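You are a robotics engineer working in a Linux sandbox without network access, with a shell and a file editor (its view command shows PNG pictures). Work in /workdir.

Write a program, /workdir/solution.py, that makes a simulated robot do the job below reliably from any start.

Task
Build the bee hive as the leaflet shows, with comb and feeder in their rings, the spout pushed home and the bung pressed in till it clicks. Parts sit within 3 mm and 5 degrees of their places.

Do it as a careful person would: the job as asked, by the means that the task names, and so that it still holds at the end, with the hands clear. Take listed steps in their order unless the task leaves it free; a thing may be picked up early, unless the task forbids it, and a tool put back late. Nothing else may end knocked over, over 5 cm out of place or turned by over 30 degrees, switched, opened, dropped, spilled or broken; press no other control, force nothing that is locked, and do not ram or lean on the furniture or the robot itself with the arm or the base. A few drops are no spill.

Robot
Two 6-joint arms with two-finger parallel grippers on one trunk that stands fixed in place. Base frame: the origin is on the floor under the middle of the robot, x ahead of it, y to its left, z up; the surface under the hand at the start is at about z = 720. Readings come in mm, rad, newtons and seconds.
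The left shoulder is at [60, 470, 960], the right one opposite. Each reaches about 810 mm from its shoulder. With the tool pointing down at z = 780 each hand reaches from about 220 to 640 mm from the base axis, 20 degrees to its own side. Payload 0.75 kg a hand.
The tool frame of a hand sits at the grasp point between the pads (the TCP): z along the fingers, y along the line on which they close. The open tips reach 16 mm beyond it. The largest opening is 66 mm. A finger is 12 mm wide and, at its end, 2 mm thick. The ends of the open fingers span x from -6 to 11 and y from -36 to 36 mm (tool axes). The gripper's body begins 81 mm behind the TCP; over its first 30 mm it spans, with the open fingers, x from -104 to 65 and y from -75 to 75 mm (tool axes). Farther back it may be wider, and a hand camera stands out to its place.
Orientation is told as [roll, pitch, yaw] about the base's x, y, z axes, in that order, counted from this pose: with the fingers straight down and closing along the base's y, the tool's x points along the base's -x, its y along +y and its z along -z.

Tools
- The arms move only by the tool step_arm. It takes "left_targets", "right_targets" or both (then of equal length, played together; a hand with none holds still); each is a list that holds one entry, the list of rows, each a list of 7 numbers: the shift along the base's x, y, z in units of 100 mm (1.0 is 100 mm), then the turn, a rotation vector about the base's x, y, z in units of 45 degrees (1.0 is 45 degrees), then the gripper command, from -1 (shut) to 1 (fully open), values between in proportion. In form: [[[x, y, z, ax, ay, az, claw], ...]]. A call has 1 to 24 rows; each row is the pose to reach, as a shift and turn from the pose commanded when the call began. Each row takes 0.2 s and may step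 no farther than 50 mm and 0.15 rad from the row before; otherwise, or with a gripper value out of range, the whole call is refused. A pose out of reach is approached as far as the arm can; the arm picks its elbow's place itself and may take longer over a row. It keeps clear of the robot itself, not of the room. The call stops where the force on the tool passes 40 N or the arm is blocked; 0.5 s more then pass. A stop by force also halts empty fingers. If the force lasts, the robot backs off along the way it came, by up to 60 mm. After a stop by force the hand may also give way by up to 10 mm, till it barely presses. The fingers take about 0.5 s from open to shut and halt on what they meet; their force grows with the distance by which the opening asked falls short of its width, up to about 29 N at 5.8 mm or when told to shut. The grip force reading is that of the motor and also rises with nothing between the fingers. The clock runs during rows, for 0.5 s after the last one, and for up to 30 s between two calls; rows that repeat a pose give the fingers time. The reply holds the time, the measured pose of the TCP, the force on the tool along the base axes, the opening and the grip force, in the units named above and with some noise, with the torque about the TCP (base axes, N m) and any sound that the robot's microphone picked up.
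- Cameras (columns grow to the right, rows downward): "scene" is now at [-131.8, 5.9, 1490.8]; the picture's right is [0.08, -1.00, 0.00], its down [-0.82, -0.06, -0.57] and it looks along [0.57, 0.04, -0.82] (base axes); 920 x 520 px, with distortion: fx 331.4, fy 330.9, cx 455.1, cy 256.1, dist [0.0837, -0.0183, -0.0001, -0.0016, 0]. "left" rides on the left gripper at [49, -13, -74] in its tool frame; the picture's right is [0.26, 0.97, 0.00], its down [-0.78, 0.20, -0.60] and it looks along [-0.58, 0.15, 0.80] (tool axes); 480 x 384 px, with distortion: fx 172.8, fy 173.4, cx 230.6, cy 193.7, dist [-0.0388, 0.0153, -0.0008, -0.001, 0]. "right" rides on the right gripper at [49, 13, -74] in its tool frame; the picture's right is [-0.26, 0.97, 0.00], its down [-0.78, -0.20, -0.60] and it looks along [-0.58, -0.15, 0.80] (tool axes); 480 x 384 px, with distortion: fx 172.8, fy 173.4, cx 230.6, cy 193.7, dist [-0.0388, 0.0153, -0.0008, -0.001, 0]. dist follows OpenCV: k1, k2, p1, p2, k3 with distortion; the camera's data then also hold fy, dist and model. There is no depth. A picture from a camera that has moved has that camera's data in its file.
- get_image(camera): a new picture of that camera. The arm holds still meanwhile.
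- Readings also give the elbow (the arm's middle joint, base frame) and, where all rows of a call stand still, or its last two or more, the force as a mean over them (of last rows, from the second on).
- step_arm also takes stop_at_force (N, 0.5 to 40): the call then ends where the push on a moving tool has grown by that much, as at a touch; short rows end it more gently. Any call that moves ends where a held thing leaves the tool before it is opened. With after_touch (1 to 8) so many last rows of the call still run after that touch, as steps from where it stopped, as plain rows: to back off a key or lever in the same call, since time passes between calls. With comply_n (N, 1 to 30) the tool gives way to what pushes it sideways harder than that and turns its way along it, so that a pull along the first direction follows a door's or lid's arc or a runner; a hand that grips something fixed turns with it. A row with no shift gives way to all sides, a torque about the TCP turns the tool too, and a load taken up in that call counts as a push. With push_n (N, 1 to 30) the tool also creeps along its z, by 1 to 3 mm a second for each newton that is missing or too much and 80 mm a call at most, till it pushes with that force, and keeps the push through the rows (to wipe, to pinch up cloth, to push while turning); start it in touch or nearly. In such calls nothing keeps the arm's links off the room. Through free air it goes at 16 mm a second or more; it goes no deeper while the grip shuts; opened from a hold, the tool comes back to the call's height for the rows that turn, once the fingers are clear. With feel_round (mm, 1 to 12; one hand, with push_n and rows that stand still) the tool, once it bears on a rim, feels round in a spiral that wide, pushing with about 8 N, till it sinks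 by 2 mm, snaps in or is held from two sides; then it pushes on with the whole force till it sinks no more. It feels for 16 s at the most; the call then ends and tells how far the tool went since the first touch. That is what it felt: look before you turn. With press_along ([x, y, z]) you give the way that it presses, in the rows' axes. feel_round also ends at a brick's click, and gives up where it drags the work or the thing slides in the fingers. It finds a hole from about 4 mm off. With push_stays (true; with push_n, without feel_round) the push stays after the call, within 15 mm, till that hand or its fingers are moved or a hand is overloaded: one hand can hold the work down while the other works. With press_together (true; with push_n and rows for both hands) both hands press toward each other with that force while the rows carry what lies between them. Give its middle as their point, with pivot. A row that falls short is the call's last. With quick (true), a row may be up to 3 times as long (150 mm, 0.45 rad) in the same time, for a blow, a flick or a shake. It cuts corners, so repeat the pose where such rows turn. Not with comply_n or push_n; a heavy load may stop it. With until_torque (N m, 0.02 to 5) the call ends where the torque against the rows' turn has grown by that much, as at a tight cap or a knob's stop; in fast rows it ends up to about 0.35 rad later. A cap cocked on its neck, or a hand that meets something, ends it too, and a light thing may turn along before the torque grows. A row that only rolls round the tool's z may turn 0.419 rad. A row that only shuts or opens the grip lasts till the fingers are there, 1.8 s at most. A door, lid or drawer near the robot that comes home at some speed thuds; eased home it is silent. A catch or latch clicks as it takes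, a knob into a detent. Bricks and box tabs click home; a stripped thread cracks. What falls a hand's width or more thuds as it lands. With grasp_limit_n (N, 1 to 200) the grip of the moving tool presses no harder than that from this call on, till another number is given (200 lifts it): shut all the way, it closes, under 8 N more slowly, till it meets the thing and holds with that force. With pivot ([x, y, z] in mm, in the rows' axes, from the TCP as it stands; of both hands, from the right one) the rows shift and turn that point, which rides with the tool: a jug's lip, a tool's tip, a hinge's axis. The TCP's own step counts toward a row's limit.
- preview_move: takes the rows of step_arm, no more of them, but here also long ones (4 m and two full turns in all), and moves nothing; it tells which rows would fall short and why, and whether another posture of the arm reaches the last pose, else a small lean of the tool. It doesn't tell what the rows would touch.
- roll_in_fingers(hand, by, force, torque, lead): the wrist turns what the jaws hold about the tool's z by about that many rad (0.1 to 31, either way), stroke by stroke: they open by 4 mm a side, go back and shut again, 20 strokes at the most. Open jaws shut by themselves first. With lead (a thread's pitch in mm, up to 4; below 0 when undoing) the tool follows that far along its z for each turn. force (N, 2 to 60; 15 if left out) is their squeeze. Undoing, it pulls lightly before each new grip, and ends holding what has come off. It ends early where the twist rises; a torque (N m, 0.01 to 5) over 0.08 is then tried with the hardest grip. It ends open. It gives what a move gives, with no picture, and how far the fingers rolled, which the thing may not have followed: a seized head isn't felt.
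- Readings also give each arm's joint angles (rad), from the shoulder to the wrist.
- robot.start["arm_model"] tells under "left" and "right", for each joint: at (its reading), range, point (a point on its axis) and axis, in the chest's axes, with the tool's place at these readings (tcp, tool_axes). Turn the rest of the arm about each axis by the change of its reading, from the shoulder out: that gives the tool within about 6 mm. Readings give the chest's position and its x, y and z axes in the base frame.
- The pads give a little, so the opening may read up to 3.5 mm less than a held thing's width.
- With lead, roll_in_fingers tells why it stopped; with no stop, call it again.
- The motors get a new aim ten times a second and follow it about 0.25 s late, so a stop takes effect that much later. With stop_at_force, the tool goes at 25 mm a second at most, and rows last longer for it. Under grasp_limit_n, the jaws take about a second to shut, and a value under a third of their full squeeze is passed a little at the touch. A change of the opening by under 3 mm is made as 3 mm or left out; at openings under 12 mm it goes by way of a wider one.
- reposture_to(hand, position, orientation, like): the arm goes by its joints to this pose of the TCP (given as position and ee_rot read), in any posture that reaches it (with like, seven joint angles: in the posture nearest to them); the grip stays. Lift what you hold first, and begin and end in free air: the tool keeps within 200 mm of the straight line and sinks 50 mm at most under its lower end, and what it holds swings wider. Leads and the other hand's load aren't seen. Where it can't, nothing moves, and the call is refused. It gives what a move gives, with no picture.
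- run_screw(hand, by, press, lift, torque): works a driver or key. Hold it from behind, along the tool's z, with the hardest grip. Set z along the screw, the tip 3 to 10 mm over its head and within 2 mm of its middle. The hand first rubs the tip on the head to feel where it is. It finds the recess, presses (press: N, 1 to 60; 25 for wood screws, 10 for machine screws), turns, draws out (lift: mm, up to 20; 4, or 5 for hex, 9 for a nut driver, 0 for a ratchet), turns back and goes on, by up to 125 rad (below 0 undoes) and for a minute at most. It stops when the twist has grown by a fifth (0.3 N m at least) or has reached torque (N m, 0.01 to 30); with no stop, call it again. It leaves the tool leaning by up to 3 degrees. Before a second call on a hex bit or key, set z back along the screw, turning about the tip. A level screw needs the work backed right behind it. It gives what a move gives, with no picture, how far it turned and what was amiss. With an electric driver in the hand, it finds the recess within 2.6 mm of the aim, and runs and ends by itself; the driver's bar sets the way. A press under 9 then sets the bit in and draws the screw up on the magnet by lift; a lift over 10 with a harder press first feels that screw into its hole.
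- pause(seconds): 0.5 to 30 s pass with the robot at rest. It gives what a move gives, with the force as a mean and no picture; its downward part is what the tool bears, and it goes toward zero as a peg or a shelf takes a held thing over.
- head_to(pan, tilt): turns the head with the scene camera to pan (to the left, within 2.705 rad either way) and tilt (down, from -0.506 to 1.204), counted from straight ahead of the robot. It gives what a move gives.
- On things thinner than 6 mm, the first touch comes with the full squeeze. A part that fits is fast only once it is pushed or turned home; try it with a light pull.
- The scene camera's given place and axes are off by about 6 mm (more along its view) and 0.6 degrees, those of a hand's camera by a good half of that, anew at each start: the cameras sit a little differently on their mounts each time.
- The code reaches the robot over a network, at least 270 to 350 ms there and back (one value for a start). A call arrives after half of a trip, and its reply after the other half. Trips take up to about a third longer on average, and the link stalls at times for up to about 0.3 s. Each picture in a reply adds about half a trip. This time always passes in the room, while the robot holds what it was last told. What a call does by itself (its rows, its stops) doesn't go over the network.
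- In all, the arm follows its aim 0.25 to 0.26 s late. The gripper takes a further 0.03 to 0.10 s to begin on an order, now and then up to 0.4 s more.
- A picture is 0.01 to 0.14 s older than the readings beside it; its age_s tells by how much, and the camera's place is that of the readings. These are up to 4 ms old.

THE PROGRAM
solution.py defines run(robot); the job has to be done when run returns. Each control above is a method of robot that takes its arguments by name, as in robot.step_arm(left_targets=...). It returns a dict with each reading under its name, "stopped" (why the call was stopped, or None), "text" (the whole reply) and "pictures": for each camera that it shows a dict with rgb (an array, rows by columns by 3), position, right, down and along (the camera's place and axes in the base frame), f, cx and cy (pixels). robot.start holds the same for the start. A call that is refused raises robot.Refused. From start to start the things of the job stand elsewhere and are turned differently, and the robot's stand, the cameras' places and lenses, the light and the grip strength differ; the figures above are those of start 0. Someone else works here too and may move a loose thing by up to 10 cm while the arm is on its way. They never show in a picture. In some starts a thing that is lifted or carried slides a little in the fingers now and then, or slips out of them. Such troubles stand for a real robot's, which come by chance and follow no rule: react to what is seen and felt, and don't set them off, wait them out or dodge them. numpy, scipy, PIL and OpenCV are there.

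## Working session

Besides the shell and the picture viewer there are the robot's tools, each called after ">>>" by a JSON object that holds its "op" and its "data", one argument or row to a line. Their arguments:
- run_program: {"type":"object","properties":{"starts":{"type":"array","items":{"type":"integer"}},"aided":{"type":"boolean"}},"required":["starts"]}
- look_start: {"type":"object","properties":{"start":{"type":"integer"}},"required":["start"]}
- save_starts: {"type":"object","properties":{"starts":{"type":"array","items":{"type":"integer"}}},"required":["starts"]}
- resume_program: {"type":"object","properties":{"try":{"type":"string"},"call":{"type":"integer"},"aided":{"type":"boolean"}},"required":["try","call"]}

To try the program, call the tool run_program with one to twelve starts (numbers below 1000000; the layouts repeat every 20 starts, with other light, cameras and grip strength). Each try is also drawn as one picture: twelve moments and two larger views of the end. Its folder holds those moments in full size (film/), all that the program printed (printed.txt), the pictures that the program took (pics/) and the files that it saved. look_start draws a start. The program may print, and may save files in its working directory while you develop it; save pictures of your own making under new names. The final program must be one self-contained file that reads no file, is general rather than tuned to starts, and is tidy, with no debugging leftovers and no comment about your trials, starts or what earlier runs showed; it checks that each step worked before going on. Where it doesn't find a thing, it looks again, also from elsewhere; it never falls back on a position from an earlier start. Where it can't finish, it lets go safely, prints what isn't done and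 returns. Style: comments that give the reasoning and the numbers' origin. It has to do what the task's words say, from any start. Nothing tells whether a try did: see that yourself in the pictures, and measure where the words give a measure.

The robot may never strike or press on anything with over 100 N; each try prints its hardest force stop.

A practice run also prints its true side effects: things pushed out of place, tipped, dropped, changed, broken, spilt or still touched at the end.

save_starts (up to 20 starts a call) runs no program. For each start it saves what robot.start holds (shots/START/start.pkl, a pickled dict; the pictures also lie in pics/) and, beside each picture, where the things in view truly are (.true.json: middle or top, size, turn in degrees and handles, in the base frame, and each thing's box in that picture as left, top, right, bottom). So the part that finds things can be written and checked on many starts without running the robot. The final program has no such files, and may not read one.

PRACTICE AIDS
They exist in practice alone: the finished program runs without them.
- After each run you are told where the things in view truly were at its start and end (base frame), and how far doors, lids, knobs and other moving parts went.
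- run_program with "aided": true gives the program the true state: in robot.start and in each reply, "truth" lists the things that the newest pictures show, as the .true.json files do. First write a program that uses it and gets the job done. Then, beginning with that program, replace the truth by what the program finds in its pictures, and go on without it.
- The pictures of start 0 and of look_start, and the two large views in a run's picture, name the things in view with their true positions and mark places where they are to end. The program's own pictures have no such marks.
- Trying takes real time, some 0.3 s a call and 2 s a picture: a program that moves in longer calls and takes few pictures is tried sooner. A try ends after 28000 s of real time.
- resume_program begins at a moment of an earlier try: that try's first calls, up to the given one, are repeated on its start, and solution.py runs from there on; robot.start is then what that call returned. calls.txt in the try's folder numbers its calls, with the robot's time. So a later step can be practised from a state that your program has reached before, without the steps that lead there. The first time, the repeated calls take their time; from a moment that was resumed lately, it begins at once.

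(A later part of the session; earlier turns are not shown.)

>>> {"op": "run_program", "data": {
  "starts": [479,480,481,482,483,484,485,486,487,488,489,490]
}}

```text
start 479: the program ran to its end; ended at 890 s after 407 calls; force stops 0; side effects: none; picture: runs/065_start479/film.png
truly, at the start (base frame, mm): hive floor middle [541.0, 11.0, 738.0], turned 91.0 degrees; wax comb middle [597.0, 307.0, 744.0], turned -166.0 degrees; blue brood frame middle [427.0, 382.0, 763.0], turned -18.0 degrees; entrance spout middle [399.0, 187.0, 739.0], turned -93.0 degrees; green riser frame middle [560.0, 174.0, 756.0], turned -93.0 degrees; yellow honey frame middle [570.0, -235.0, 753.0], turned -90.0 degrees; yellow honey frame middle [382.0, -481.0, 752.0], turned 135.0 degrees; orange feeder middle [423.0, -94.0, 734.0], turned 43.0 degrees; hive lid middle [569.0, -420.0, 744.0], turned -179.0 degrees; cork bung middle [588.0, -97.0, 734.0], turned 143.0 degrees; honey board middle [495.0, -315.0, 735.0], turned -90.0 degrees; brood board middle [490.0, 258.0, 735.0], turned -93.0 degrees
truly, at the end (base frame, mm): hive floor middle [400.0, -20.0, 738.0], turned -145.0 degrees; blue brood frame middle [409.0, -33.0, 781.0], turned -145.0 degrees; entrance spout middle [369.0, 23.0, 768.0], turned -145.0 degrees; green riser frame middle [408.0, -33.0, 834.0], turned -145.0 degrees; yellow honey frame middle [408.0, -33.0, 876.0], turned -145.0 degrees; yellow honey frame middle [408.0, -32.0, 916.0], turned -145.0 degrees; hive lid middle [409.0, -32.0, 947.0], turned -145.0 degrees; cork bung middle [409.0, -32.0, 949.0], turned -42.0 degrees; corn mill crank middle [510.0, -729.0, 905.0], turned to -0.0 degrees (shut 0.0, open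 360.0); honey board middle [495.0, -315.0, 735.0], turned -90.0 degrees
truly, parts that move: corn mill crank turns from 0 (shut) to 360 (open) degrees: -0 at the start, -0 to -0 on the way, -0 at the end
The hive is built.

start 480: the program ran to its end; ended at 883 s after 396 calls; force stops 0; side effects: none; picture: runs/065_start480/film.png
truly, at the start (base frame, mm): hive floor middle [509.0, 53.0, 738.0], turned 38.0 degrees; wax comb middle [582.0, 379.0, 744.0], turned 74.0 degrees; blue brood frame middle [426.0, 515.0, 762.0], turned 117.0 degrees; entrance spout middle [403.0, 266.0, 739.0], turned -92.0 degrees; green riser frame middle [565.0, 257.0, 756.0], turned -92.0 degrees; yellow honey frame middle [556.0, -146.0, 753.0], turned -89.0 degrees; yellow honey frame middle [401.0, -309.0, 753.0], turned -89.0 degrees; orange feeder middle [348.0, 22.0, 734.0], turned -127.0 degrees; hive lid middle [558.0, -346.0, 744.0], turned -101.0 degrees; cork bung middle [333.0, -184.0, 742.0], turned -111.0 degrees; brood board middle [492.0, 339.0, 735.0], turned -92.0 degrees; honey board middle [483.0, -227.0, 735.0], turned -89.0 degrees
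truly, at the end (base frame, mm): hive floor middle [395.0, 59.0, 738.0], turned -132.0 degrees; blue brood frame middle [405.0, 49.0, 781.0], turned -132.0 degrees; entrance spout middle [354.0, 94.0, 768.0], turned -132.0 degrees; green riser frame middle [405.0, 49.0, 834.0], turned -132.0 degrees; yellow honey frame middle [405.0, 49.0, 876.0], turned -132.0 degrees; yellow honey frame middle [405.0, 49.0, 916.0], turned -132.0 degrees; hive lid middle [405.0, 49.0, 947.0], turned 48.0 degrees; cork bung middle [405.0, 49.0, 949.0], turned 168.0 degrees; corn mill crank middle [510.0, -629.0, 905.0], turned to -0.0 degrees (shut 0.0, open 360.0); brood board middle [492.0, 339.0, 735.0], turned -92.0 degrees
truly, parts that move: corn mill crank turns from 0 (shut) to 360 (open) degrees: -0 at the start, -0 to -0 on the way, -0 at the end
The hive is built.

start 481: the program ran to its end; ended at 917 s after 407 calls; force stops 0; side effects: none; picture: runs/065_start481/film.png
truly, at the start (base frame, mm): hive floor middle [513.0, -39.0, 738.0], turned -90.0 degrees; wax comb middle [577.0, 289.0, 744.0], turned 177.0 degrees; blue brood frame middle [421.0, 400.0, 761.0], turned 111.0 degrees; entrance spout middle [379.0, 148.0, 739.0], turned -91.0 degrees; green riser frame middle [513.0, 139.0, 756.0], turned 154.0 degrees; yellow honey frame middle [540.0, -197.0, 753.0], turned 88.0 degrees; yellow honey frame middle [384.0, -314.0, 753.0], turned 95.0 degrees; orange feeder middle [648.0, -96.0, 734.0], turned 117.0 degrees; hive lid middle [426.0, -479.0, 743.0], turned -82.0 degrees; cork bung middle [393.0, -95.0, 734.0], turned -122.0 degrees; brood board middle [468.0, 221.0, 735.0], turned -91.0 degrees; honey board middle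 [488.0, -315.0, 735.0], turned -92.0 degrees
truly, at the end (base frame, mm): hive floor middle [393.0, -39.0, 738.0], turned -151.0 degrees; blue brood frame middle [401.0, -53.0, 781.0], turned -151.0 degrees; entrance spout middle [367.0, 7.0, 768.0], turned -151.0 degrees; green riser frame middle [401.0, -53.0, 834.0], turned -151.0 degrees; yellow honey frame middle [401.0, -52.0, 876.0], turned 29.0 degrees; yellow honey frame middle [401.0, -53.0, 916.0], turned -151.0 degrees; hive lid middle [402.0, -53.0, 947.0], turned 29.0 degrees; cork bung middle [402.0, -53.0, 949.0], turned -123.0 degrees; corn mill crank middle [510.0, -729.0, 905.0], turned to -0.0 degrees (shut 0.0, open 360.0); honey board middle [488.0, -315.0, 735.0], turned -92.0 degrees
truly, parts that move: corn mill crank turns from 0 (shut) to 360 (open) degrees: -0 at the start, -0 to -0 on the way, -0 at the end; mailer right inner wall turns from 90 (shut) to 0 (open) degrees: 0 at the start, 0 to 0 on the way, 0 at the end; mailer right outer wall turns from 90 (shut) to 0 (open) degrees: 0 at the start, 0 to 0 on the way, 0 at the end
The hive is built.

start 482: the program ran to its end; ended at 802 s after 355 calls; force stops 0; side effects: none; picture: runs/065_start482/film.png
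truly, at the start (base frame, mm): hive floor middle [477.0, -47.0, 738.0], turned -110.0 degrees; wax comb middle [585.0, 308.0, 744.0], turned 74.0 degrees; blue brood frame middle [397.0, 325.0, 763.0], turned 44.0 degrees; entrance spout middle [402.0, 201.0, 739.0], turned -97.0 degrees; green riser frame middle [562.0, 177.0, 756.0], turned -97.0 degrees; yellow honey frame middle [553.0, -234.0, 753.0], turned -85.0 degrees; yellow honey frame middle [386.0, -499.0, 752.0], turned 6.0 degrees; orange feeder middle [612.0, -112.0, 734.0], turned -74.0 degrees; hive lid middle [566.0, -393.0, 744.0], turned -85.0 degrees; cork bung middle [393.0, -237.0, 742.0], turned -70.0 degrees; honey board middle [485.0, -320.0, 735.0], turned -85.0 degrees; brood board middle [497.0, 265.0, 735.0], turned -97.0 degrees
truly, at the end (base frame, mm): hive floor middle [399.0, -14.0, 738.0], turned -143.0 degrees; blue brood frame middle [408.0, -26.0, 781.0], turned -143.0 degrees; entrance spout middle [366.0, 28.0, 768.0], turned -143.0 degrees; green riser frame middle [407.0, -26.0, 834.0], turned -143.0 degrees; yellow honey frame middle [408.0, -26.0, 876.0], turned 37.0 degrees; yellow honey frame middle [408.0, -26.0, 916.0], turned -143.0 degrees; hive lid middle [407.0, -26.0, 947.0], turned 37.0 degrees; cork bung middle [407.0, -26.0, 949.0], turned -109.0 degrees; corn mill crank middle [510.0, -729.0, 905.0], turned to -0.0 degrees (shut 0.0, open 360.0); honey board middle [485.0, -320.0, 735.0], turned -85.0 degrees
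truly, parts that move: corn mill crank turns from 0 (shut) to 360 (open) degrees: -0 at the start, -0 to -0 on the way, -0 at the end
The hive is built.

start 483: the program ran to its end; ended at 914 s after 405 calls; force stops 1, the hardest at 40 N; side effects: none; picture: runs/065_start483/film.png
truly, at the start (base frame, mm): hive floor middle [496.0, -38.0, 738.0], turned -20.0 degrees; wax comb middle [564.0, 322.0, 744.0], turned -179.0 degrees; blue brood frame middle [440.0, 357.0, 763.0], turned -118.0 degrees; entrance spout middle [399.0, 191.0, 739.0], turned -90.0 degrees; green riser frame middle [561.0, 186.0, 756.0], turned -90.0 degrees; yellow honey frame middle [566.0, -228.0, 753.0], turned -90.0 degrees; yellow honey frame middle [410.0, -327.0, 753.0], turned -96.0 degrees; orange feeder middle [499.0, -491.0, 734.0], turned -118.0 degrees; hive lid middle [565.0, -388.0, 744.0], turned -90.0 degrees; cork bung middle [375.0, -82.0, 734.0], turned 140.0 degrees; honey board middle [491.0, -307.0, 735.0], turned -90.0 degrees; brood board middle [486.0, 266.0, 735.0], turned -90.0 degrees
truly, at the end (base frame, mm): hive floor middle [395.0, -8.0, 738.0], turned -144.0 degrees; blue brood frame middle [403.0, -20.0, 781.0], turned -144.0 degrees; entrance spout middle [364.0, 36.0, 768.0], turned -144.0 degrees; green riser frame middle [404.0, -19.0, 834.0], turned -144.0 degrees; yellow honey frame middle [404.0, -20.0, 916.0], turned -144.0 degrees; yellow honey frame middle [404.0, -20.0, 876.0], turned 36.0 degrees; hive lid middle [405.0, -20.0, 947.0], turned 36.0 degrees; cork bung middle [405.0, -20.0, 949.0], turned -138.0 degrees; corn mill crank middle [510.0, -729.0, 905.0], turned to -0.0 degrees (shut 0.0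, open 360.0)
truly, parts that move: corn mill crank turns from 0 (shut) to 360 (open) degrees: -0 at the start, -0 to -0 on the way, -0 at the end
Setback: the right arm stopped in row 14 (right hand): the held thing left the tool; the commanded pose is now the measured one
Setback: the right arm stopped in row 1 (right hand): the force on the tool passed its limit at 40 N (the readings are from after the stop); the commanded pose is now the measured one
The hive is built.

start 484: the program ran to its end; ended at 985 s after 450 calls; force stops 0; side effects: none; picture: runs/065_start484/film.png
truly, at the start (base frame, mm): hive floor middle [413.0, -52.0, 738.0], turned 79.0 degrees; wax comb middle [573.0, 292.0, 744.0], turned -175.0 degrees; blue brood frame middle [395.0, 329.0, 763.0], turned 23.0 degrees; entrance spout middle [357.0, 177.0, 739.0], turned -95.0 degrees; green riser frame middle [477.0, 137.0, 756.0], turned -94.0 degrees; yellow honey frame middle [514.0, -255.0, 753.0], turned -173.0 degrees; yellow honey frame middle [356.0, -454.0, 753.0], turned -90.0 degrees; orange feeder middle [370.0, -172.0, 734.0], turned -176.0 degrees; hive lid middle [514.0, -455.0, 744.0], turned -90.0 degrees; cork bung middle [279.0, -101.0, 734.0], turned 81.0 degrees; honey board middle [440.0, -374.0, 735.0], turned -90.0 degrees; brood board middle [451.0, 244.0, 735.0], turned -95.0 degrees; bee hive leaflet middle [749.0, -131.0, 853.0], turned -88.0 degrees
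truly, at the end (base frame, mm): hive floor middle [372.0, -74.0, 738.0], turned -145.0 degrees; blue brood frame middle [380.0, -87.0, 781.0], turned -145.0 degrees; entrance spout middle [341.0, -30.0, 768.0], turned -145.0 degrees; green riser frame middle [381.0, -87.0, 834.0], turned -145.0 degrees; yellow honey frame middle [382.0, -86.0, 916.0], turned -145.0 degrees; yellow honey frame middle [382.0, -87.0, 876.0], turned 35.0 degrees; hive lid middle [382.0, -86.0, 947.0], turned 35.0 degrees; cork bung middle [382.0, -86.0, 949.0], turned 41.0 degrees; corn mill crank middle [460.0, -779.0, 905.0], turned to -0.0 degrees (shut 0.0, open 360.0); honey board middle [440.0, -374.0, 735.0], turned -90.0 degrees
truly, parts that move: corn mill crank turns from 0 (shut) to 360 (open) degrees: -0 at the start, -0 to -0 on the way, -0 at the end
Setback: the feeder is not where it was
Setback: the left arm stopped in row 5 (left hand): the held thing left the tool; the commanded pose is now the measured one
The hive is built.

start 485: the program ran to its end; ended at 901 s after 402 calls; force stops 0; side effects: none; picture: runs/065_start485/film.png
truly, at the start (base frame, mm): hive floor middle [498.0, 43.0, 738.0], turned 75.0 degrees; wax comb middle [595.0, 417.0, 744.0], turned -156.0 degrees; blue brood frame middle [400.0, 468.0, 762.0], turned -135.0 degrees; entrance spout middle [401.0, 228.0, 739.0], turned -87.0 degrees; green riser frame middle [538.0, 264.0, 756.0], turned 149.0 degrees; yellow honey frame middle [527.0, -134.0, 753.0], turned 161.0 degrees; yellow honey frame middle [375.0, -378.0, 753.0], turned 118.0 degrees; orange feeder middle [352.0, -78.0, 742.0], turned 75.0 degrees; hive lid middle [563.0, -319.0,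 744.0], turned 75.0 degrees; cork bung middle [342.0, -177.0, 742.0], turned 103.0 degrees; brood board middle [484.0, 308.0, 735.0], turned -87.0 degrees; honey board middle [493.0, -222.0, 735.0], turned -90.0 degrees
truly, at the end (base frame, mm): hive floor middle [394.0, 52.0, 738.0], turned -148.0 degrees; blue brood frame middle [402.0, 39.0, 781.0], turned -147.0 degrees; entrance spout middle [365.0, 97.0, 768.0], turned -147.0 degrees; green riser frame middle [401.0, 39.0, 834.0], turned -147.0 degrees; yellow honey frame middle [402.0, 40.0, 876.0], turned -147.0 degrees; yellow honey frame middle [402.0, 40.0, 916.0], turned 33.0 degrees; hive lid middle [402.0, 40.0, 947.0], turned 33.0 degrees; cork bung middle [402.0, 40.0, 949.0], turned 22.0 degrees; corn mill crank middle [510.0, -629.0, 905.0], turned to -0.0 degrees (shut 0.0, open 360.0); brood board middle [484.0, 308.0, 735.0], turned -87.0 degrees
truly, parts that move: corn mill crank turns from 0 (shut) to 360 (open) degrees: -0 at the start, -0 to -0 on the way, -0 at the end
Setback: the green frame has slid in the fingers
The hive is built.

start 486: the program ran to its end; ended at 840 s after 370 calls; force stops 0; side effects: none; picture: runs/065_start486/film.png
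truly, at the start (base frame, mm): hive floor middle [534.0, -65.0, 738.0], turned -77.0 degrees; wax comb middle [597.0, 294.0, 744.0], turned 86.0 degrees; blue brood frame middle [360.0, 377.0, 762.0], turned 7.0 degrees; entrance spout middle [410.0, 174.0, 739.0], turned -89.0 degrees; green riser frame middle [572.0, 172.0, 756.0], turned -89.0 degrees; yellow honey frame middle [558.0, -261.0, 753.0], turned -94.0 degrees; yellow honey frame middle [389.0, -394.0, 753.0], turned 80.0 degrees; orange feeder middle [346.0, -280.0, 742.0], turned -75.0 degrees; hive lid middle [549.0, -421.0, 744.0], turned -94.0 degrees; cork bung middle [386.0, -99.0, 734.0], turned -8.0 degrees; brood board middle [496.0, 251.0, 735.0], turned -89.0 degrees; honey board middle [479.0, -336.0, 735.0], turned -94.0 degrees
truly, at the end (base frame, mm): hive floor middle [399.0, -35.0, 738.0], turned -147.0 degrees; blue brood frame middle [407.0, -48.0, 781.0], turned -147.0 degrees; entrance spout middle [369.0, 10.0, 768.0], turned -147.0 degrees; green riser frame middle [407.0, -47.0, 834.0], turned -146.0 degrees; yellow honey frame middle [407.0, -48.0, 916.0], turned 34.0 degrees; yellow honey frame middle [407.0, -48.0, 876.0], turned 34.0 degrees; hive lid middle [407.0, -49.0, 947.0], turned 34.0 degrees; cork bung middle [407.0, -49.0, 949.0], turned 54.0 degrees; corn mill crank middle [510.0, -729.0, 905.0], turned to -0.0 degrees (shut 0.0, open 360.0); honey board middle [479.0, -336.0, 735.0], turned -94.0 degrees
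truly, parts that move: corn mill crank turns from 0 (shut) to 360 (open) degrees: -0 at the start, -0 to -0 on the way, -0 at the end
The hive is built.

start 487: the program ran to its end; ended at 875 s after 406 calls; force stops 0; side effects: none; picture: runs/065_start487/film.png
truly, at the start (base frame, mm): hive floor middle [507.0, -42.0, 738.0], turned 29.0 degrees; wax comb middle [603.0, 289.0, 744.0], turned 19.0 degrees; blue brood frame middle [395.0, 275.0, 763.0], turned -60.0 degrees; entrance spout middle [414.0, 150.0, 739.0], turned -87.0 degrees; green riser frame middle [576.0, 153.0, 756.0], turned -87.0 degrees; yellow honey frame middle [570.0, -235.0, 753.0], turned -90.0 degrees; yellow honey frame middle [412.0, -395.0, 753.0], turned -90.0 degrees; orange feeder middle [345.0, -194.0, 742.0], turned 92.0 degrees; hive lid middle [570.0, -395.0, 744.0], turned -90.0 degrees; cork bung middle [310.0, -392.0, 734.0], turned -150.0 degrees; honey board middle [495.0, -315.0, 735.0], turned -90.0 degrees; brood board middle [497.0, 230.0, 735.0], turned -87.0 degrees
truly, at the end (base frame, mm): hive floor middle [410.0, -39.0, 738.0], turned -142.0 degrees; blue brood frame middle [419.0, -51.0, 781.0], turned -142.0 degrees; entrance spout middle [377.0, 3.0, 768.0], turned -142.0 degrees; green riser frame middle [419.0, -52.0, 834.0], turned -142.0 degrees; yellow honey frame middle [419.0, -53.0, 916.0], turned 38.0 degrees; yellow honey frame middle [419.0, -52.0, 876.0], turned 38.0 degrees; hive lid middle [419.0, -53.0, 947.0], turned -142.0 degrees; cork bung middle [419.0, -53.0, 949.0], turned 13.0 degrees; corn mill crank middle [510.0, -729.0, 905.0], turned to -0.0 degrees (shut 0.0, open 360.0)
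truly, parts that move: corn mill crank turns from 0 (shut) to 360 (open) degrees: -0 at the start, -0 to -0 on the way, -0 at the end
Setback: the right arm stopped in row 5 (right hand): the held thing left the tool; the commanded pose is now the measured one
The hive is built.

start 488: the program ran to its end; ended at 1023 s after 452 calls; force stops 0; side effects: none; picture: runs/065_start488/film.png
truly, at the start (base frame, mm): hive floor middle [511.0, -92.0, 738.0], turned 154.0 degrees; wax comb middle [570.0, 260.0, 744.0], turned -120.0 degrees; blue brood frame middle [396.0, 309.0, 763.0], turned 171.0 degrees; entrance spout middle [390.0, 149.0, 739.0], turned -99.0 degrees; green riser frame middle [553.0, 141.0, 756.0], turned 161.0 degrees; yellow honey frame middle [571.0, -332.0, 753.0], turned -88.0 degrees; yellow honey frame middle [419.0, -498.0, 753.0], turned -88.0 degrees; orange feeder middle [677.0, -165.0, 734.0], turned 82.0 degrees; hive lid middle [586.0, -553.0, 744.0], turned 3.0 degrees; cork bung middle [329.0, -109.0, 734.0], turned -179.0 degrees; honey board middle [499.0, -415.0, 735.0], turned -88.0 degrees; brood board middle [488.0, 211.0, 735.0], turned -99.0 degrees; corn mill crank middle [510.0, -779.0, 905.0], turned to -0.0 degrees (shut 0.0, open 360.0)
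truly, at the end (base frame, mm): hive floor middle [411.0, -117.0, 738.0], turned -143.0 degrees; blue brood frame middle [420.0, -129.0, 781.0], turned -143.0 degrees; entrance spout middle [378.0, -75.0, 768.0], turned -143.0 degrees; green riser frame middle [420.0, -130.0, 834.0], turned -143.0 degrees; yellow honey frame middle [418.0, -130.0, 916.0], turned -143.0 degrees; yellow honey frame middle [419.0, -130.0, 876.0], turned 37.0 degrees; hive lid middle [418.0, -130.0, 947.0], turned 37.0 degrees; cork bung middle [418.0, -130.0, 949.0], turned 161.0 degrees; corn mill crank middle [510.0, -779.0, 905.0], turned to -0.0 degrees (shut 0.0, open 360.0); honey board middle [499.0, -415.0, 735.0], turned -88.0 degrees
truly, parts that move: corn mill crank turns from 0 (shut) to 360 (open) degrees: -0 at the start, -0 to -0 on the way, -0 at the end
The hive is built.

start 489: the program ran to its end; ended at 950 s after 416 calls; force stops 0; side effects: none; picture: runs/065_start489/film.png
truly, at the start (base frame, mm): hive floor middle [552.0, -4.0, 738.0], turned -58.0 degrees; wax comb middle [596.0, 346.0, 744.0], turned -91.0 degrees; blue brood frame middle [425.0, 335.0, 763.0], turned -69.0 degrees; entrance spout middle [433.0, 192.0, 739.0], turned -91.0 degrees; green riser frame middle [595.0, 186.0, 756.0], turned -91.0 degrees; yellow honey frame middle [582.0, -223.0, 753.0], turned -93.0 degrees; yellow honey frame middle [381.0, -393.0, 753.0], turned -159.0 degrees; orange feeder middle [347.0, -87.0, 734.0], turned 172.0 degrees; hive lid middle [563.0, -395.0, 744.0], turned 84.0 degrees; cork bung middle [491.0, -156.0, 742.0], turned 168.0 degrees; honey board middle [502.0, -299.0, 735.0], turned -93.0 degrees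; brood board middle [521.0, 267.0, 735.0], turned -91.0 degrees
truly, at the end (base frame, mm): hive floor middle [424.0, -11.0, 738.0], turned -144.0 degrees; blue brood frame middle [433.0, -23.0, 781.0], turned -144.0 degrees; entrance spout middle [392.0, 32.0, 768.0], turned -144.0 degrees; green riser frame middle [432.0, -23.0, 834.0], turned -144.0 degrees; yellow honey frame middle [433.0, -22.0, 916.0], turned -144.0 degrees; yellow honey frame middle [432.0, -22.0, 876.0], turned 36.0 degrees; hive lid middle [433.0, -21.0, 947.0], turned -143.0 degrees; cork bung middle [432.0, -21.0, 949.0], turned 127.0 degrees; corn mill crank middle [510.0, -729.0, 905.0], turned to -0.0 degrees (shut 0.0, open 360.0)
truly, parts that move: corn mill crank turns from 0 (shut) to 360 (open) degrees: -0 at the start, -0 to -0 on the way, -0 at the end
Setback: the comb slips from the fingers
The hive is built.

start 490: the program ran to its end; ended at 1047 s after 455 calls; force stops 0; side effects: none; picture: runs/065_start490/film.png
truly, at the start (base frame, mm): hive floor middle [489.0, -1.0, 738.0], turned 86.0 degrees; wax comb middle [578.0, 329.0, 744.0], turned 156.0 degrees; blue brood frame middle [410.0, 319.0, 763.0], turned 11.0 degrees; entrance spout middle [400.0, 194.0, 739.0], turned -90.0 degrees; green riser frame middle [523.0, 153.0, 756.0], turned -180.0 degrees; yellow honey frame middle [565.0, -234.0, 753.0], turned -88.0 degrees; yellow honey frame middle [379.0, -440.0, 753.0], turned 86.0 degrees; orange feeder middle [326.0, -67.0, 734.0], turned -73.0 degrees; hive lid middle [570.0, -394.0, 744.0], turned -88.0 degrees; cork bung middle [382.0, -186.0, 742.0], turned 116.0 degrees; honey board middle [492.0, -316.0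, 735.0], turned -88.0 degrees; brood board middle [487.0, 269.0, 735.0], turned -90.0 degrees
truly, at the end (base frame, mm): hive floor middle [411.0, -25.0, 738.0], turned -147.0 degrees; blue brood frame middle [419.0, -38.0, 781.0], turned -147.0 degrees; entrance spout middle [382.0, 20.0, 768.0], turned -147.0 degrees; green riser frame middle [419.0, -38.0, 834.0], turned -147.0 degrees; yellow honey frame middle [419.0, -39.0, 876.0], turned 33.0 degrees; yellow honey frame middle [419.0, -38.0, 916.0], turned -147.0 degrees; hive lid middle [420.0, -38.0, 947.0], turned -147.0 degrees; cork bung middle [420.0, -38.0, 949.0], turned 36.0 degrees; corn mill crank middle [510.0, -729.0, 905.0], turned to -0.0 degrees (shut 0.0, open 360.0)
truly, parts that move: corn mill crank turns from 0 (shut) to 360 (open) degrees: -0 at the start, -0 to -0 on the way, -0 at the end
Setback: the left arm stopped in row 5 (left hand): the held thing left the tool; the commanded pose is now the measured one
Setback: the right arm stopped in row 2 (right hand): the held thing left the tool; the commanded pose is now the measured one
Setback: the lid is not where it was
The hive is built.
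```

```bash
cd /workdir; cmp solution.py dev/final_044.py && cmp solution.py runs/065_start490/solution.py && echo "solution.py is the tried file"; cd dev; python3 m1.py 065 comb; cp v.png v_comb.png; python3 m1.py 065 feeder; cp v.png v_feeder.png
```

```text
solution.py is the tried file
```

View /workdir/dev/v_comb.png

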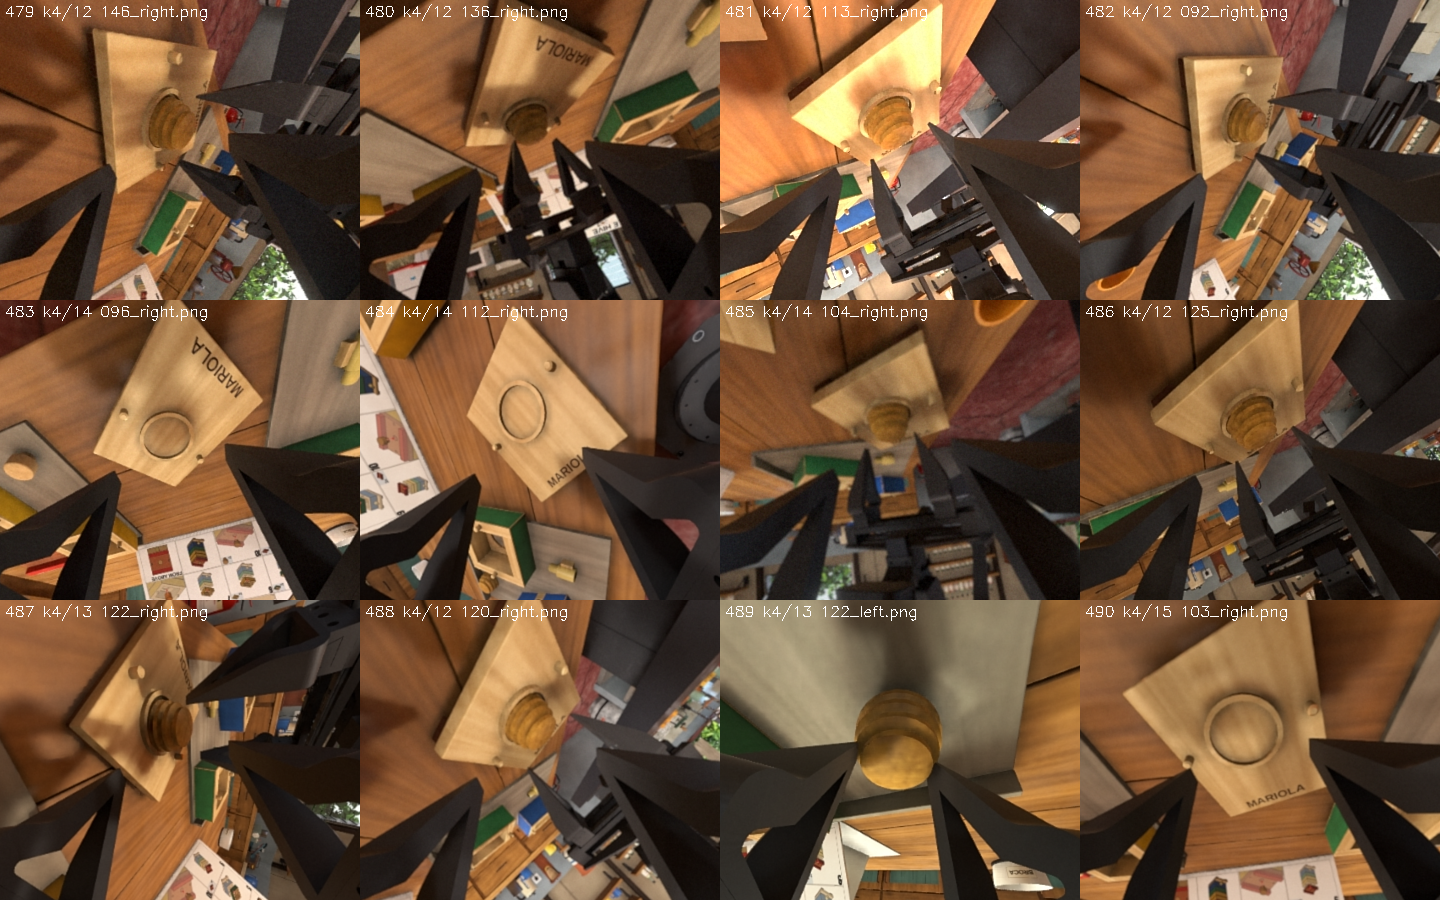

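View /workdir/dev/v_feeder.png

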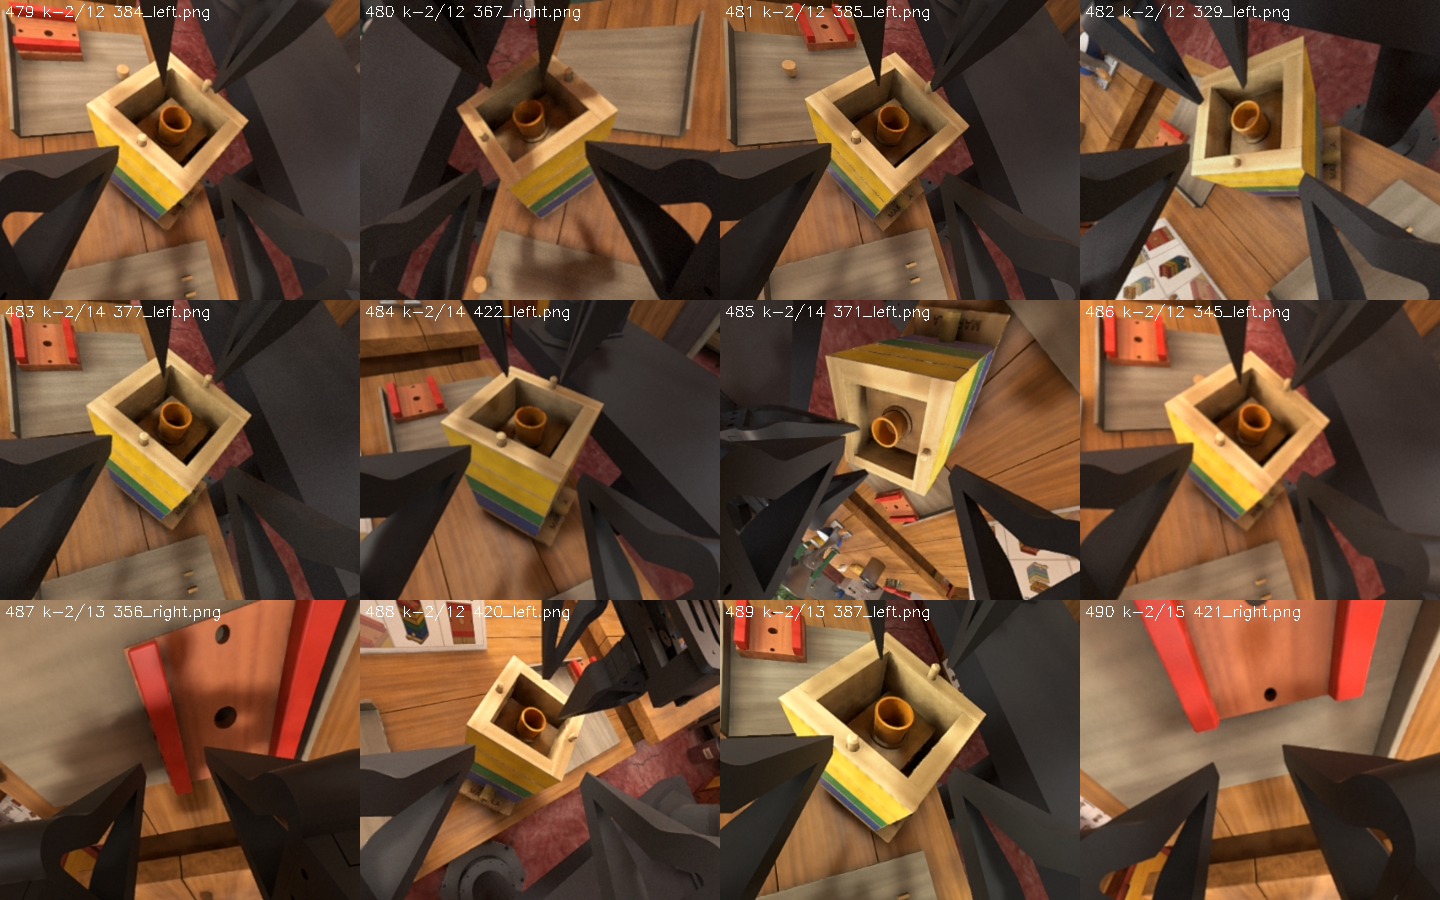

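```bash
cd /workdir/dev; python3 m1.py 065 comb 483=5 484=6 489=5 490=5; cp v.png v_comb.png; python3 m1.py 065 comb 484=5 490=6; cp v.png v_comb2.png; python3 m1.py 065 feeder 487=-3 490=-3; python3 - <<'EOF'
import cv2,numpy as np
a=cv2.imread('v_comb.png'); a2=cv2.imread('v_comb2.png'); b=cv2.imread('v.png')
t=lambda im,i: im[i//4*300:i//4*300+300,i%4*360:i%4*360+360]
cv2.imwrite('v.png',np.vstack([np.hstack([t(a,4),t(a,5),t(a,10),t(a,11)]),np.hstack([t(a2,5),t(a2,11),t(b,8),t(b,11)])]))
EOF
cat > m16.py <<'EOF'
from m12 import *
tops={479:((408,-32),-145,-2),480:((405,49),-132,-2),481:((401,-53),-151,-2),482:((408,-26),-143,-2),483:((404,-20),-144,-2),484:((382,-86),-145,-2),485:((402,40),33,-2),486:((407,-48),34,-2),487:((419,-53),38,-3),488:((418,-130),-143,-2),489:((433,-22),-144,-2),490:((419,-38),-147,-3)}
for st,(c,yaw,k) in tops.items():
    d=f'/workdir/runs/065_start{st}'; fs=sorted(glob.glob(d+'/pics/*.png')); num=lambda f:int(os.path.basename(f)[:3])
    n=[num(f) for f in fs if 'scene' in f][k]
    measure(d,[f for f in fs if num(f)<n][-2:],c,yaw)
d='/workdir/runs/065_start483'; fs=sorted(glob.glob(d+'/pics/*.png')); ims=[]
for i,f in enumerate(fs):
    if 'scene' in f and i>3:
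        im=cv2.resize(cv2.imread(fs[i-1]),(300,240)); cv2.putText(im,os.path.basename(fs[i-1])+' > '+os.path.basename(f)[:3],(4,16),0,.5,(255,255,255),2); ims.append(im)
montage(ims,5,'/workdir/dev/v2.png')
EOF
python3 m16.py; grep -n -B9 -A2 pause /workdir/runs/065_start483/calls.txt | tail -14; cd /workdir/runs; echo drops $(cat 06[45]_*/printed.txt | grep -c "left the tool") slips $(cat 06[45]_*/printed.txt | grep -c "slips from\|has slid") tries $(grep -l "left the tool\|slips from\|has slid" 06[45]_*/printed.txt | wc -l); cat 06[45]_*/printed.txt | sed 's/ in row [0-9]*//' | cut -c1-95 | sort | uniq -c
```

```text
479 middle off [-0.4 -1.2  0.5] tilt 0.5 ['383_right 0.46/0.64', '384_left 0.51/0.47']
480 middle off [-0.2 -1.2  0.6] tilt 0.9 ['366_left 0.39/0.44', '367_right 0.36/0.44']
481 middle off [-0.4 -0.9  0.5] tilt 0.1 ['384_right 0.45/0.62', '385_left 0.47/0.71']
482 middle off [ 0.5 -0.7  0.5] tilt 0.5 ['328_right 0.51/0.62', '329_left 0.43/0.49']
483 middle off [-0.1  0.2  0.5] tilt 0.5 ['376_right 0.52/0.69', '377_left 0.50/0.54']
484 middle off [ 0.8 -0.2  0.3] tilt 1.1 ['421_right 0.47/0.62', '422_left 0.42/0.44']
485 middle off [-0.6 -2.1  0.8] tilt 5.2 ['370_right 0.42/0.47', '371_left 0.43/0.60']
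486 middle off [-0.4  0.2  0.8] tilt 1.0 ['344_right 0.46/0.69', '345_left 0.41/0.39']
487 middle off [-0.2  0.7  0.1] tilt 0.1 ['349_right 0.48/0.63', '350_left 0.42/0.43']
488 middle off [-0.9 -0.2  0.3] tilt 1.6 ['419_right 0.46/0.52', '420_left 0.45/0.51']
489 middle off [-0.3  0.6  0.2] tilt 1.1 ['386_right 0.38/0.43', '387_left 0.53/0.70']
490 middle off [-0.1 -0.7  0.5] tilt 0.9 ['413_right 0.43/0.51', '414_left 0.56/0.63']
60-60 153.6 s step_arm
--
187-187 458.3 s get_image
188-188 463.2 s step_arm
189-189 466.9 s step_arm
190-190 467.2 s get_image
191-191 469.5 s step_arm
192-192 471.4 s step_arm
193-193 473.7 s step_arm
194-194 475.9 s step_arm
195-195 477.0 s step_arm
196:196 478.3 s pause
197-197 480.4 s step_arm
198-198 482.4 s step_arm
drops 12 slips 2 tries 11
      1 Setback: no clear way for the right arm
      1 Setback: the comb slips from the fingers
      2 Setback: the feeder is not where it was
      1 Setback: the green frame has slid in the fingers
      4 Setback: the left arm stopped (left hand): the held thing left the tool; the commanded pose is 
      1 Setback: the lid is not where it was
      1 Setback: the right arm stopped (right hand): the force on the tool passed its limit at 40 N (th
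      8 Setback: the right arm stopped (right hand): the held thing left the tool; the commanded pose i
     24 The hive is built.
```

View /workdir/dev/v.png

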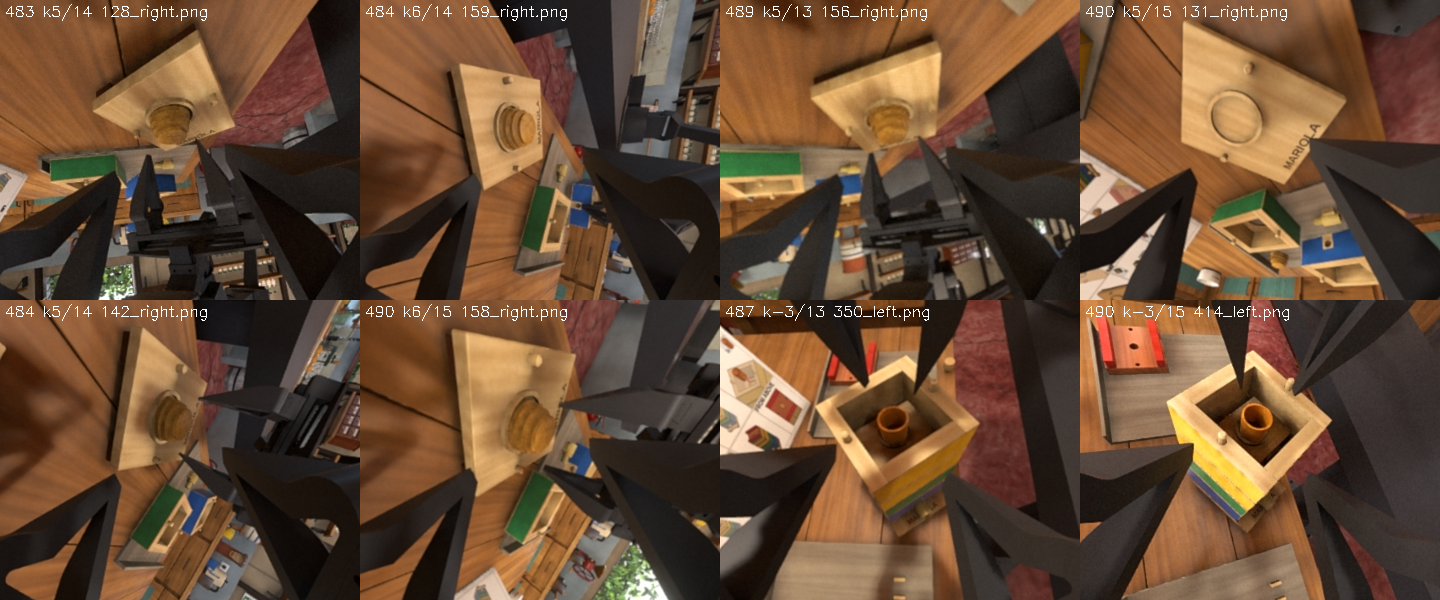

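View /workdir/dev/v2.png

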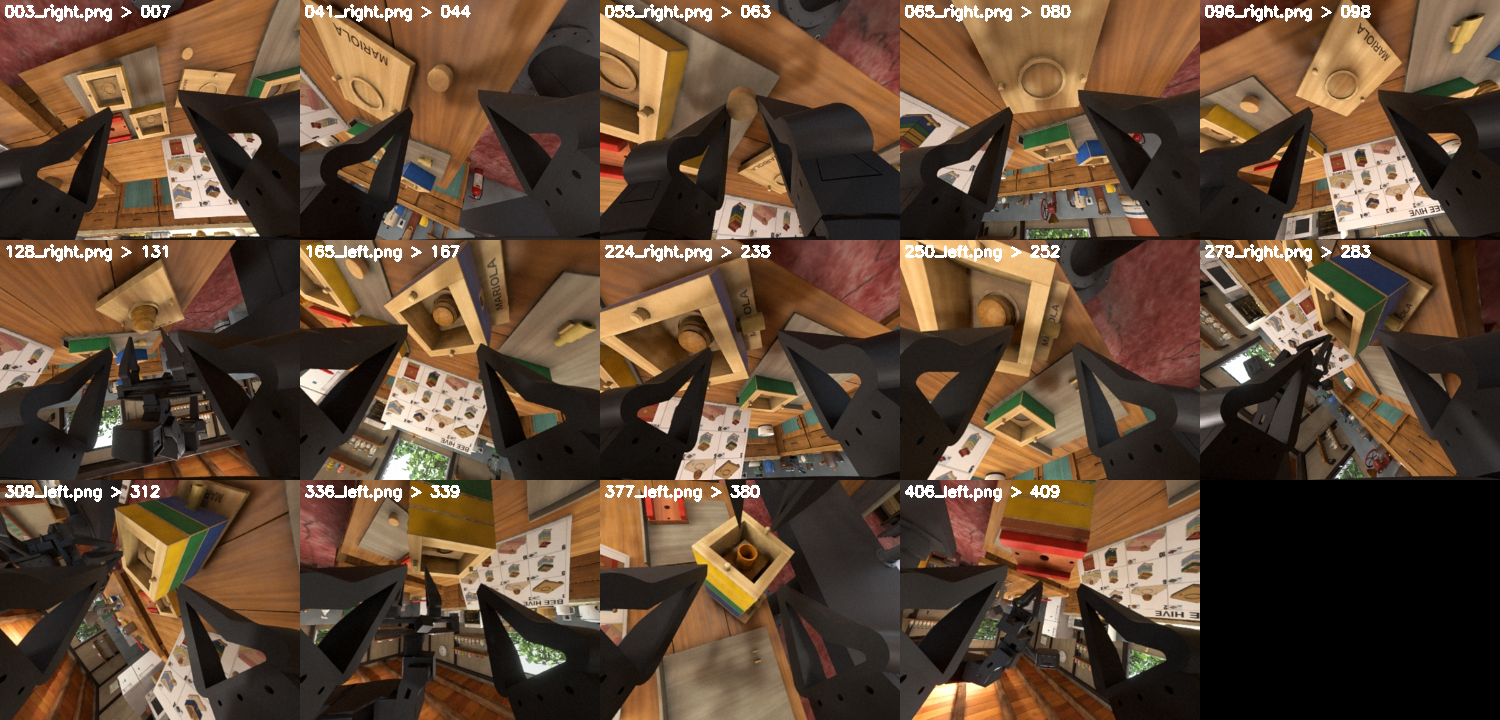

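View /workdir/runs/065_start490/film.png

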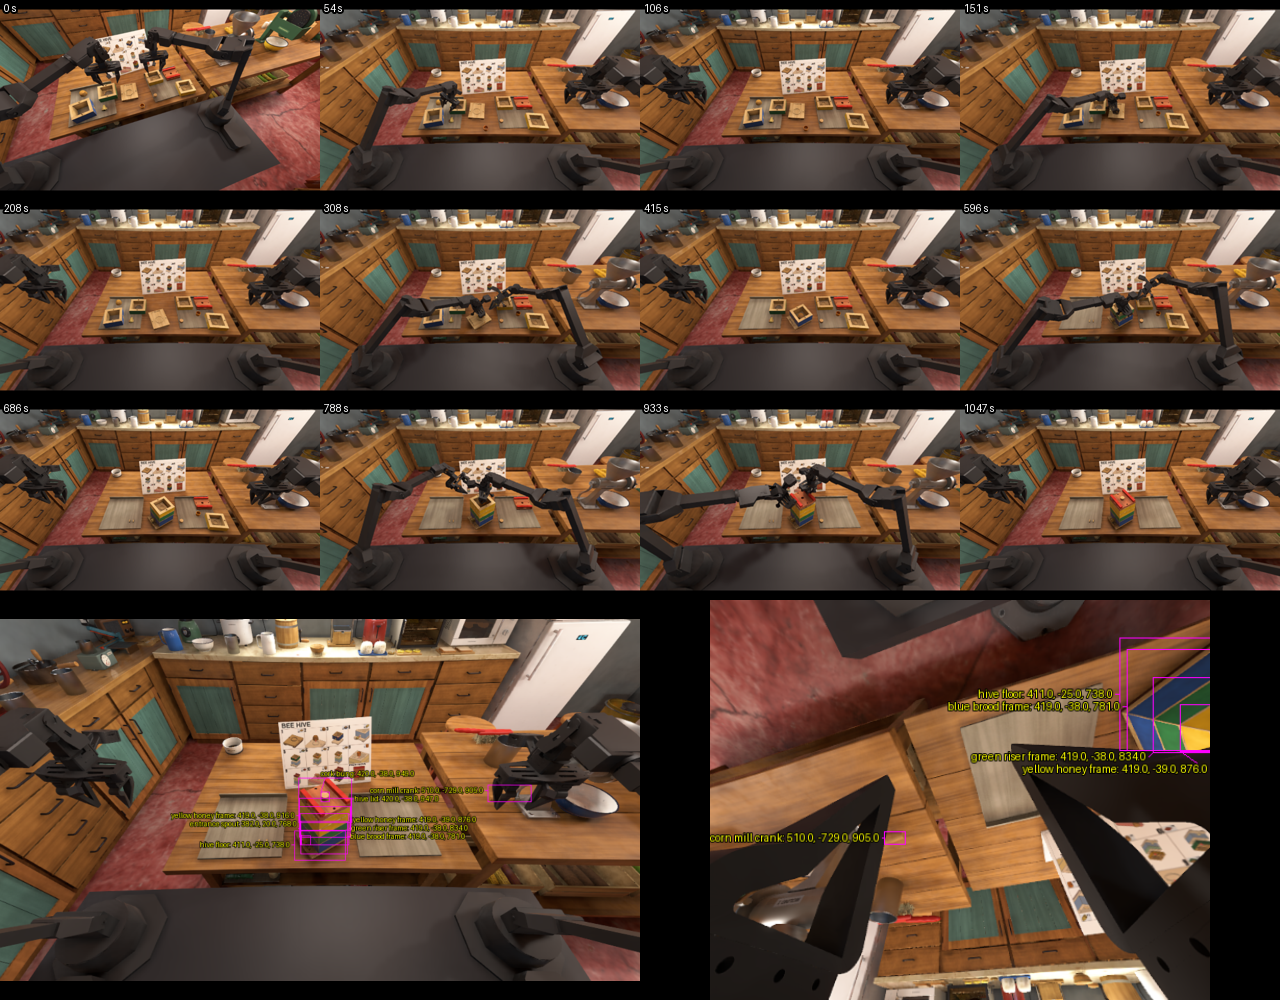

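```bash
cd /workdir/dev; cat > m17.py <<'EOF'
from m12 import *
def study(d,c,yaw,k,back):
    fs=sorted(glob.glob(d+'/pics/*.png')); num=lambda f:int(os.path.basename(f)[:3])
    n=[num(f) for f in fs if 'scene' in f][k]; F=shift(*c,891)@turn(Z,yaw); ims=[]
    for f in [f for f in fs if num(f)<n][-back:]:
        cam=os.path.basename(f)[4:-4]; p=load(f,load(sorted(glob.glob(d+f'/pics/*_{cam}.png'))[0]).cast)
        s=Sight(p,HONEY_FRAME,FAR); T=inv(p.told)@F; doubt=spread(5,3,inv(T))+spread(2,1)
        fits=[s.fit(U,4*doubt) for U in [T]+s.hunt(T,doubt,30)]; best=max(fits,key=lambda r:r[3]); T=best[0]
        s2=Sight(p,SHAPES['feeder'],Solids([(T,HONEY_FRAME.solids)])); S=T@shift(0,0,5); out=[]
        for tilt in (7,.05):
            dd=spread((2.5,2.5,2.5 if tilt>1 else .1),(tilt,tilt,.1)); r=max((s2.fit(U,dd) for U in [S]+s2.hunt(S,dd,5)),key=lambda r:r[3]); x=twist(inv(S)@r[0]); out.append(r[0])
            print(d[-3:],os.path.basename(f),'frame met %.2f'%best[3],'free ' if tilt>1 else 'level','met %.2f'%r[3],'mid',(x[:3]+np.cross(x[3:],14*Z)).round(1),'rot',(x[3:5]/DEG).round(1))
        uv=p.pixels(apply(S,SHAPES['feeder'].edges[:,:3]*(1.5,1.5,1)))
        row=[crop(overlay(p,it,6),uv,6,380) for it in ([],[(s,T),(s2,out[0])],[(s,T),(s2,out[1])])]
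        for im,t in zip(row,(d[-3:]+' '+os.path.basename(f),'free fit','level fit')): cv2.putText(im,t,(4,16),0,.55,(255,255,255),2)
        ims+=row
    return ims
montage(study('/workdir/runs/065_start485',(402,40),33,-2,4),3)
study('/workdir/runs/064_start476',(421,74),-137,-3,2)
EOF
python3 m17.py
```

```text
485 365_left.png frame met 0.37 free  met 0.53 mid [-1.1 -1.3  0.2] rot [0.4 0.7]
485 365_left.png frame met 0.37 level met 0.52 mid [-1.1 -1.6  0. ] rot [0. 0.]
485 366_right.png frame met 0.34 free  met 0.47 mid [-1.1 -0.8  0.4] rot [0.3 0. ]
485 366_right.png frame met 0.34 level met 0.45 mid [-1.1 -0.5  0.4] rot [2.1 0.4]
485 370_right.png frame met 0.42 free  met 0.47 mid [-0.7 -3.7  2.6] rot [-11.9   1.1]
485 370_right.png frame met 0.42 level met 0.41 mid [-0.6 -0.8  0.2] rot [0.6 1.6]
485 371_left.png frame met 0.43 free  met 0.60 mid [-1.1 -1.4  0.1] rot [-0.6  0.9]
485 371_left.png frame met 0.43 level met 0.57 mid [-0.9 -1.2  0. ] rot [-0.  0.]
476 351_right.png frame met 0.46 free  met 0.80 mid [-0.5  0.   0.1] rot [ 0.2 -1.1]
476 351_right.png frame met 0.46 level met 0.81 mid [-0.7 -0.  -0.1] rot [-0.  -0.5]
476 352_left.png frame met 0.39 free  met 0.38 mid [0.2 0.3 0.6] rot [-0.1 -3.9]
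476 352_left.png frame met 0.39 level met 0.34 mid [-0.4 -0.2 -0. ] rot [-0. -0.]
```

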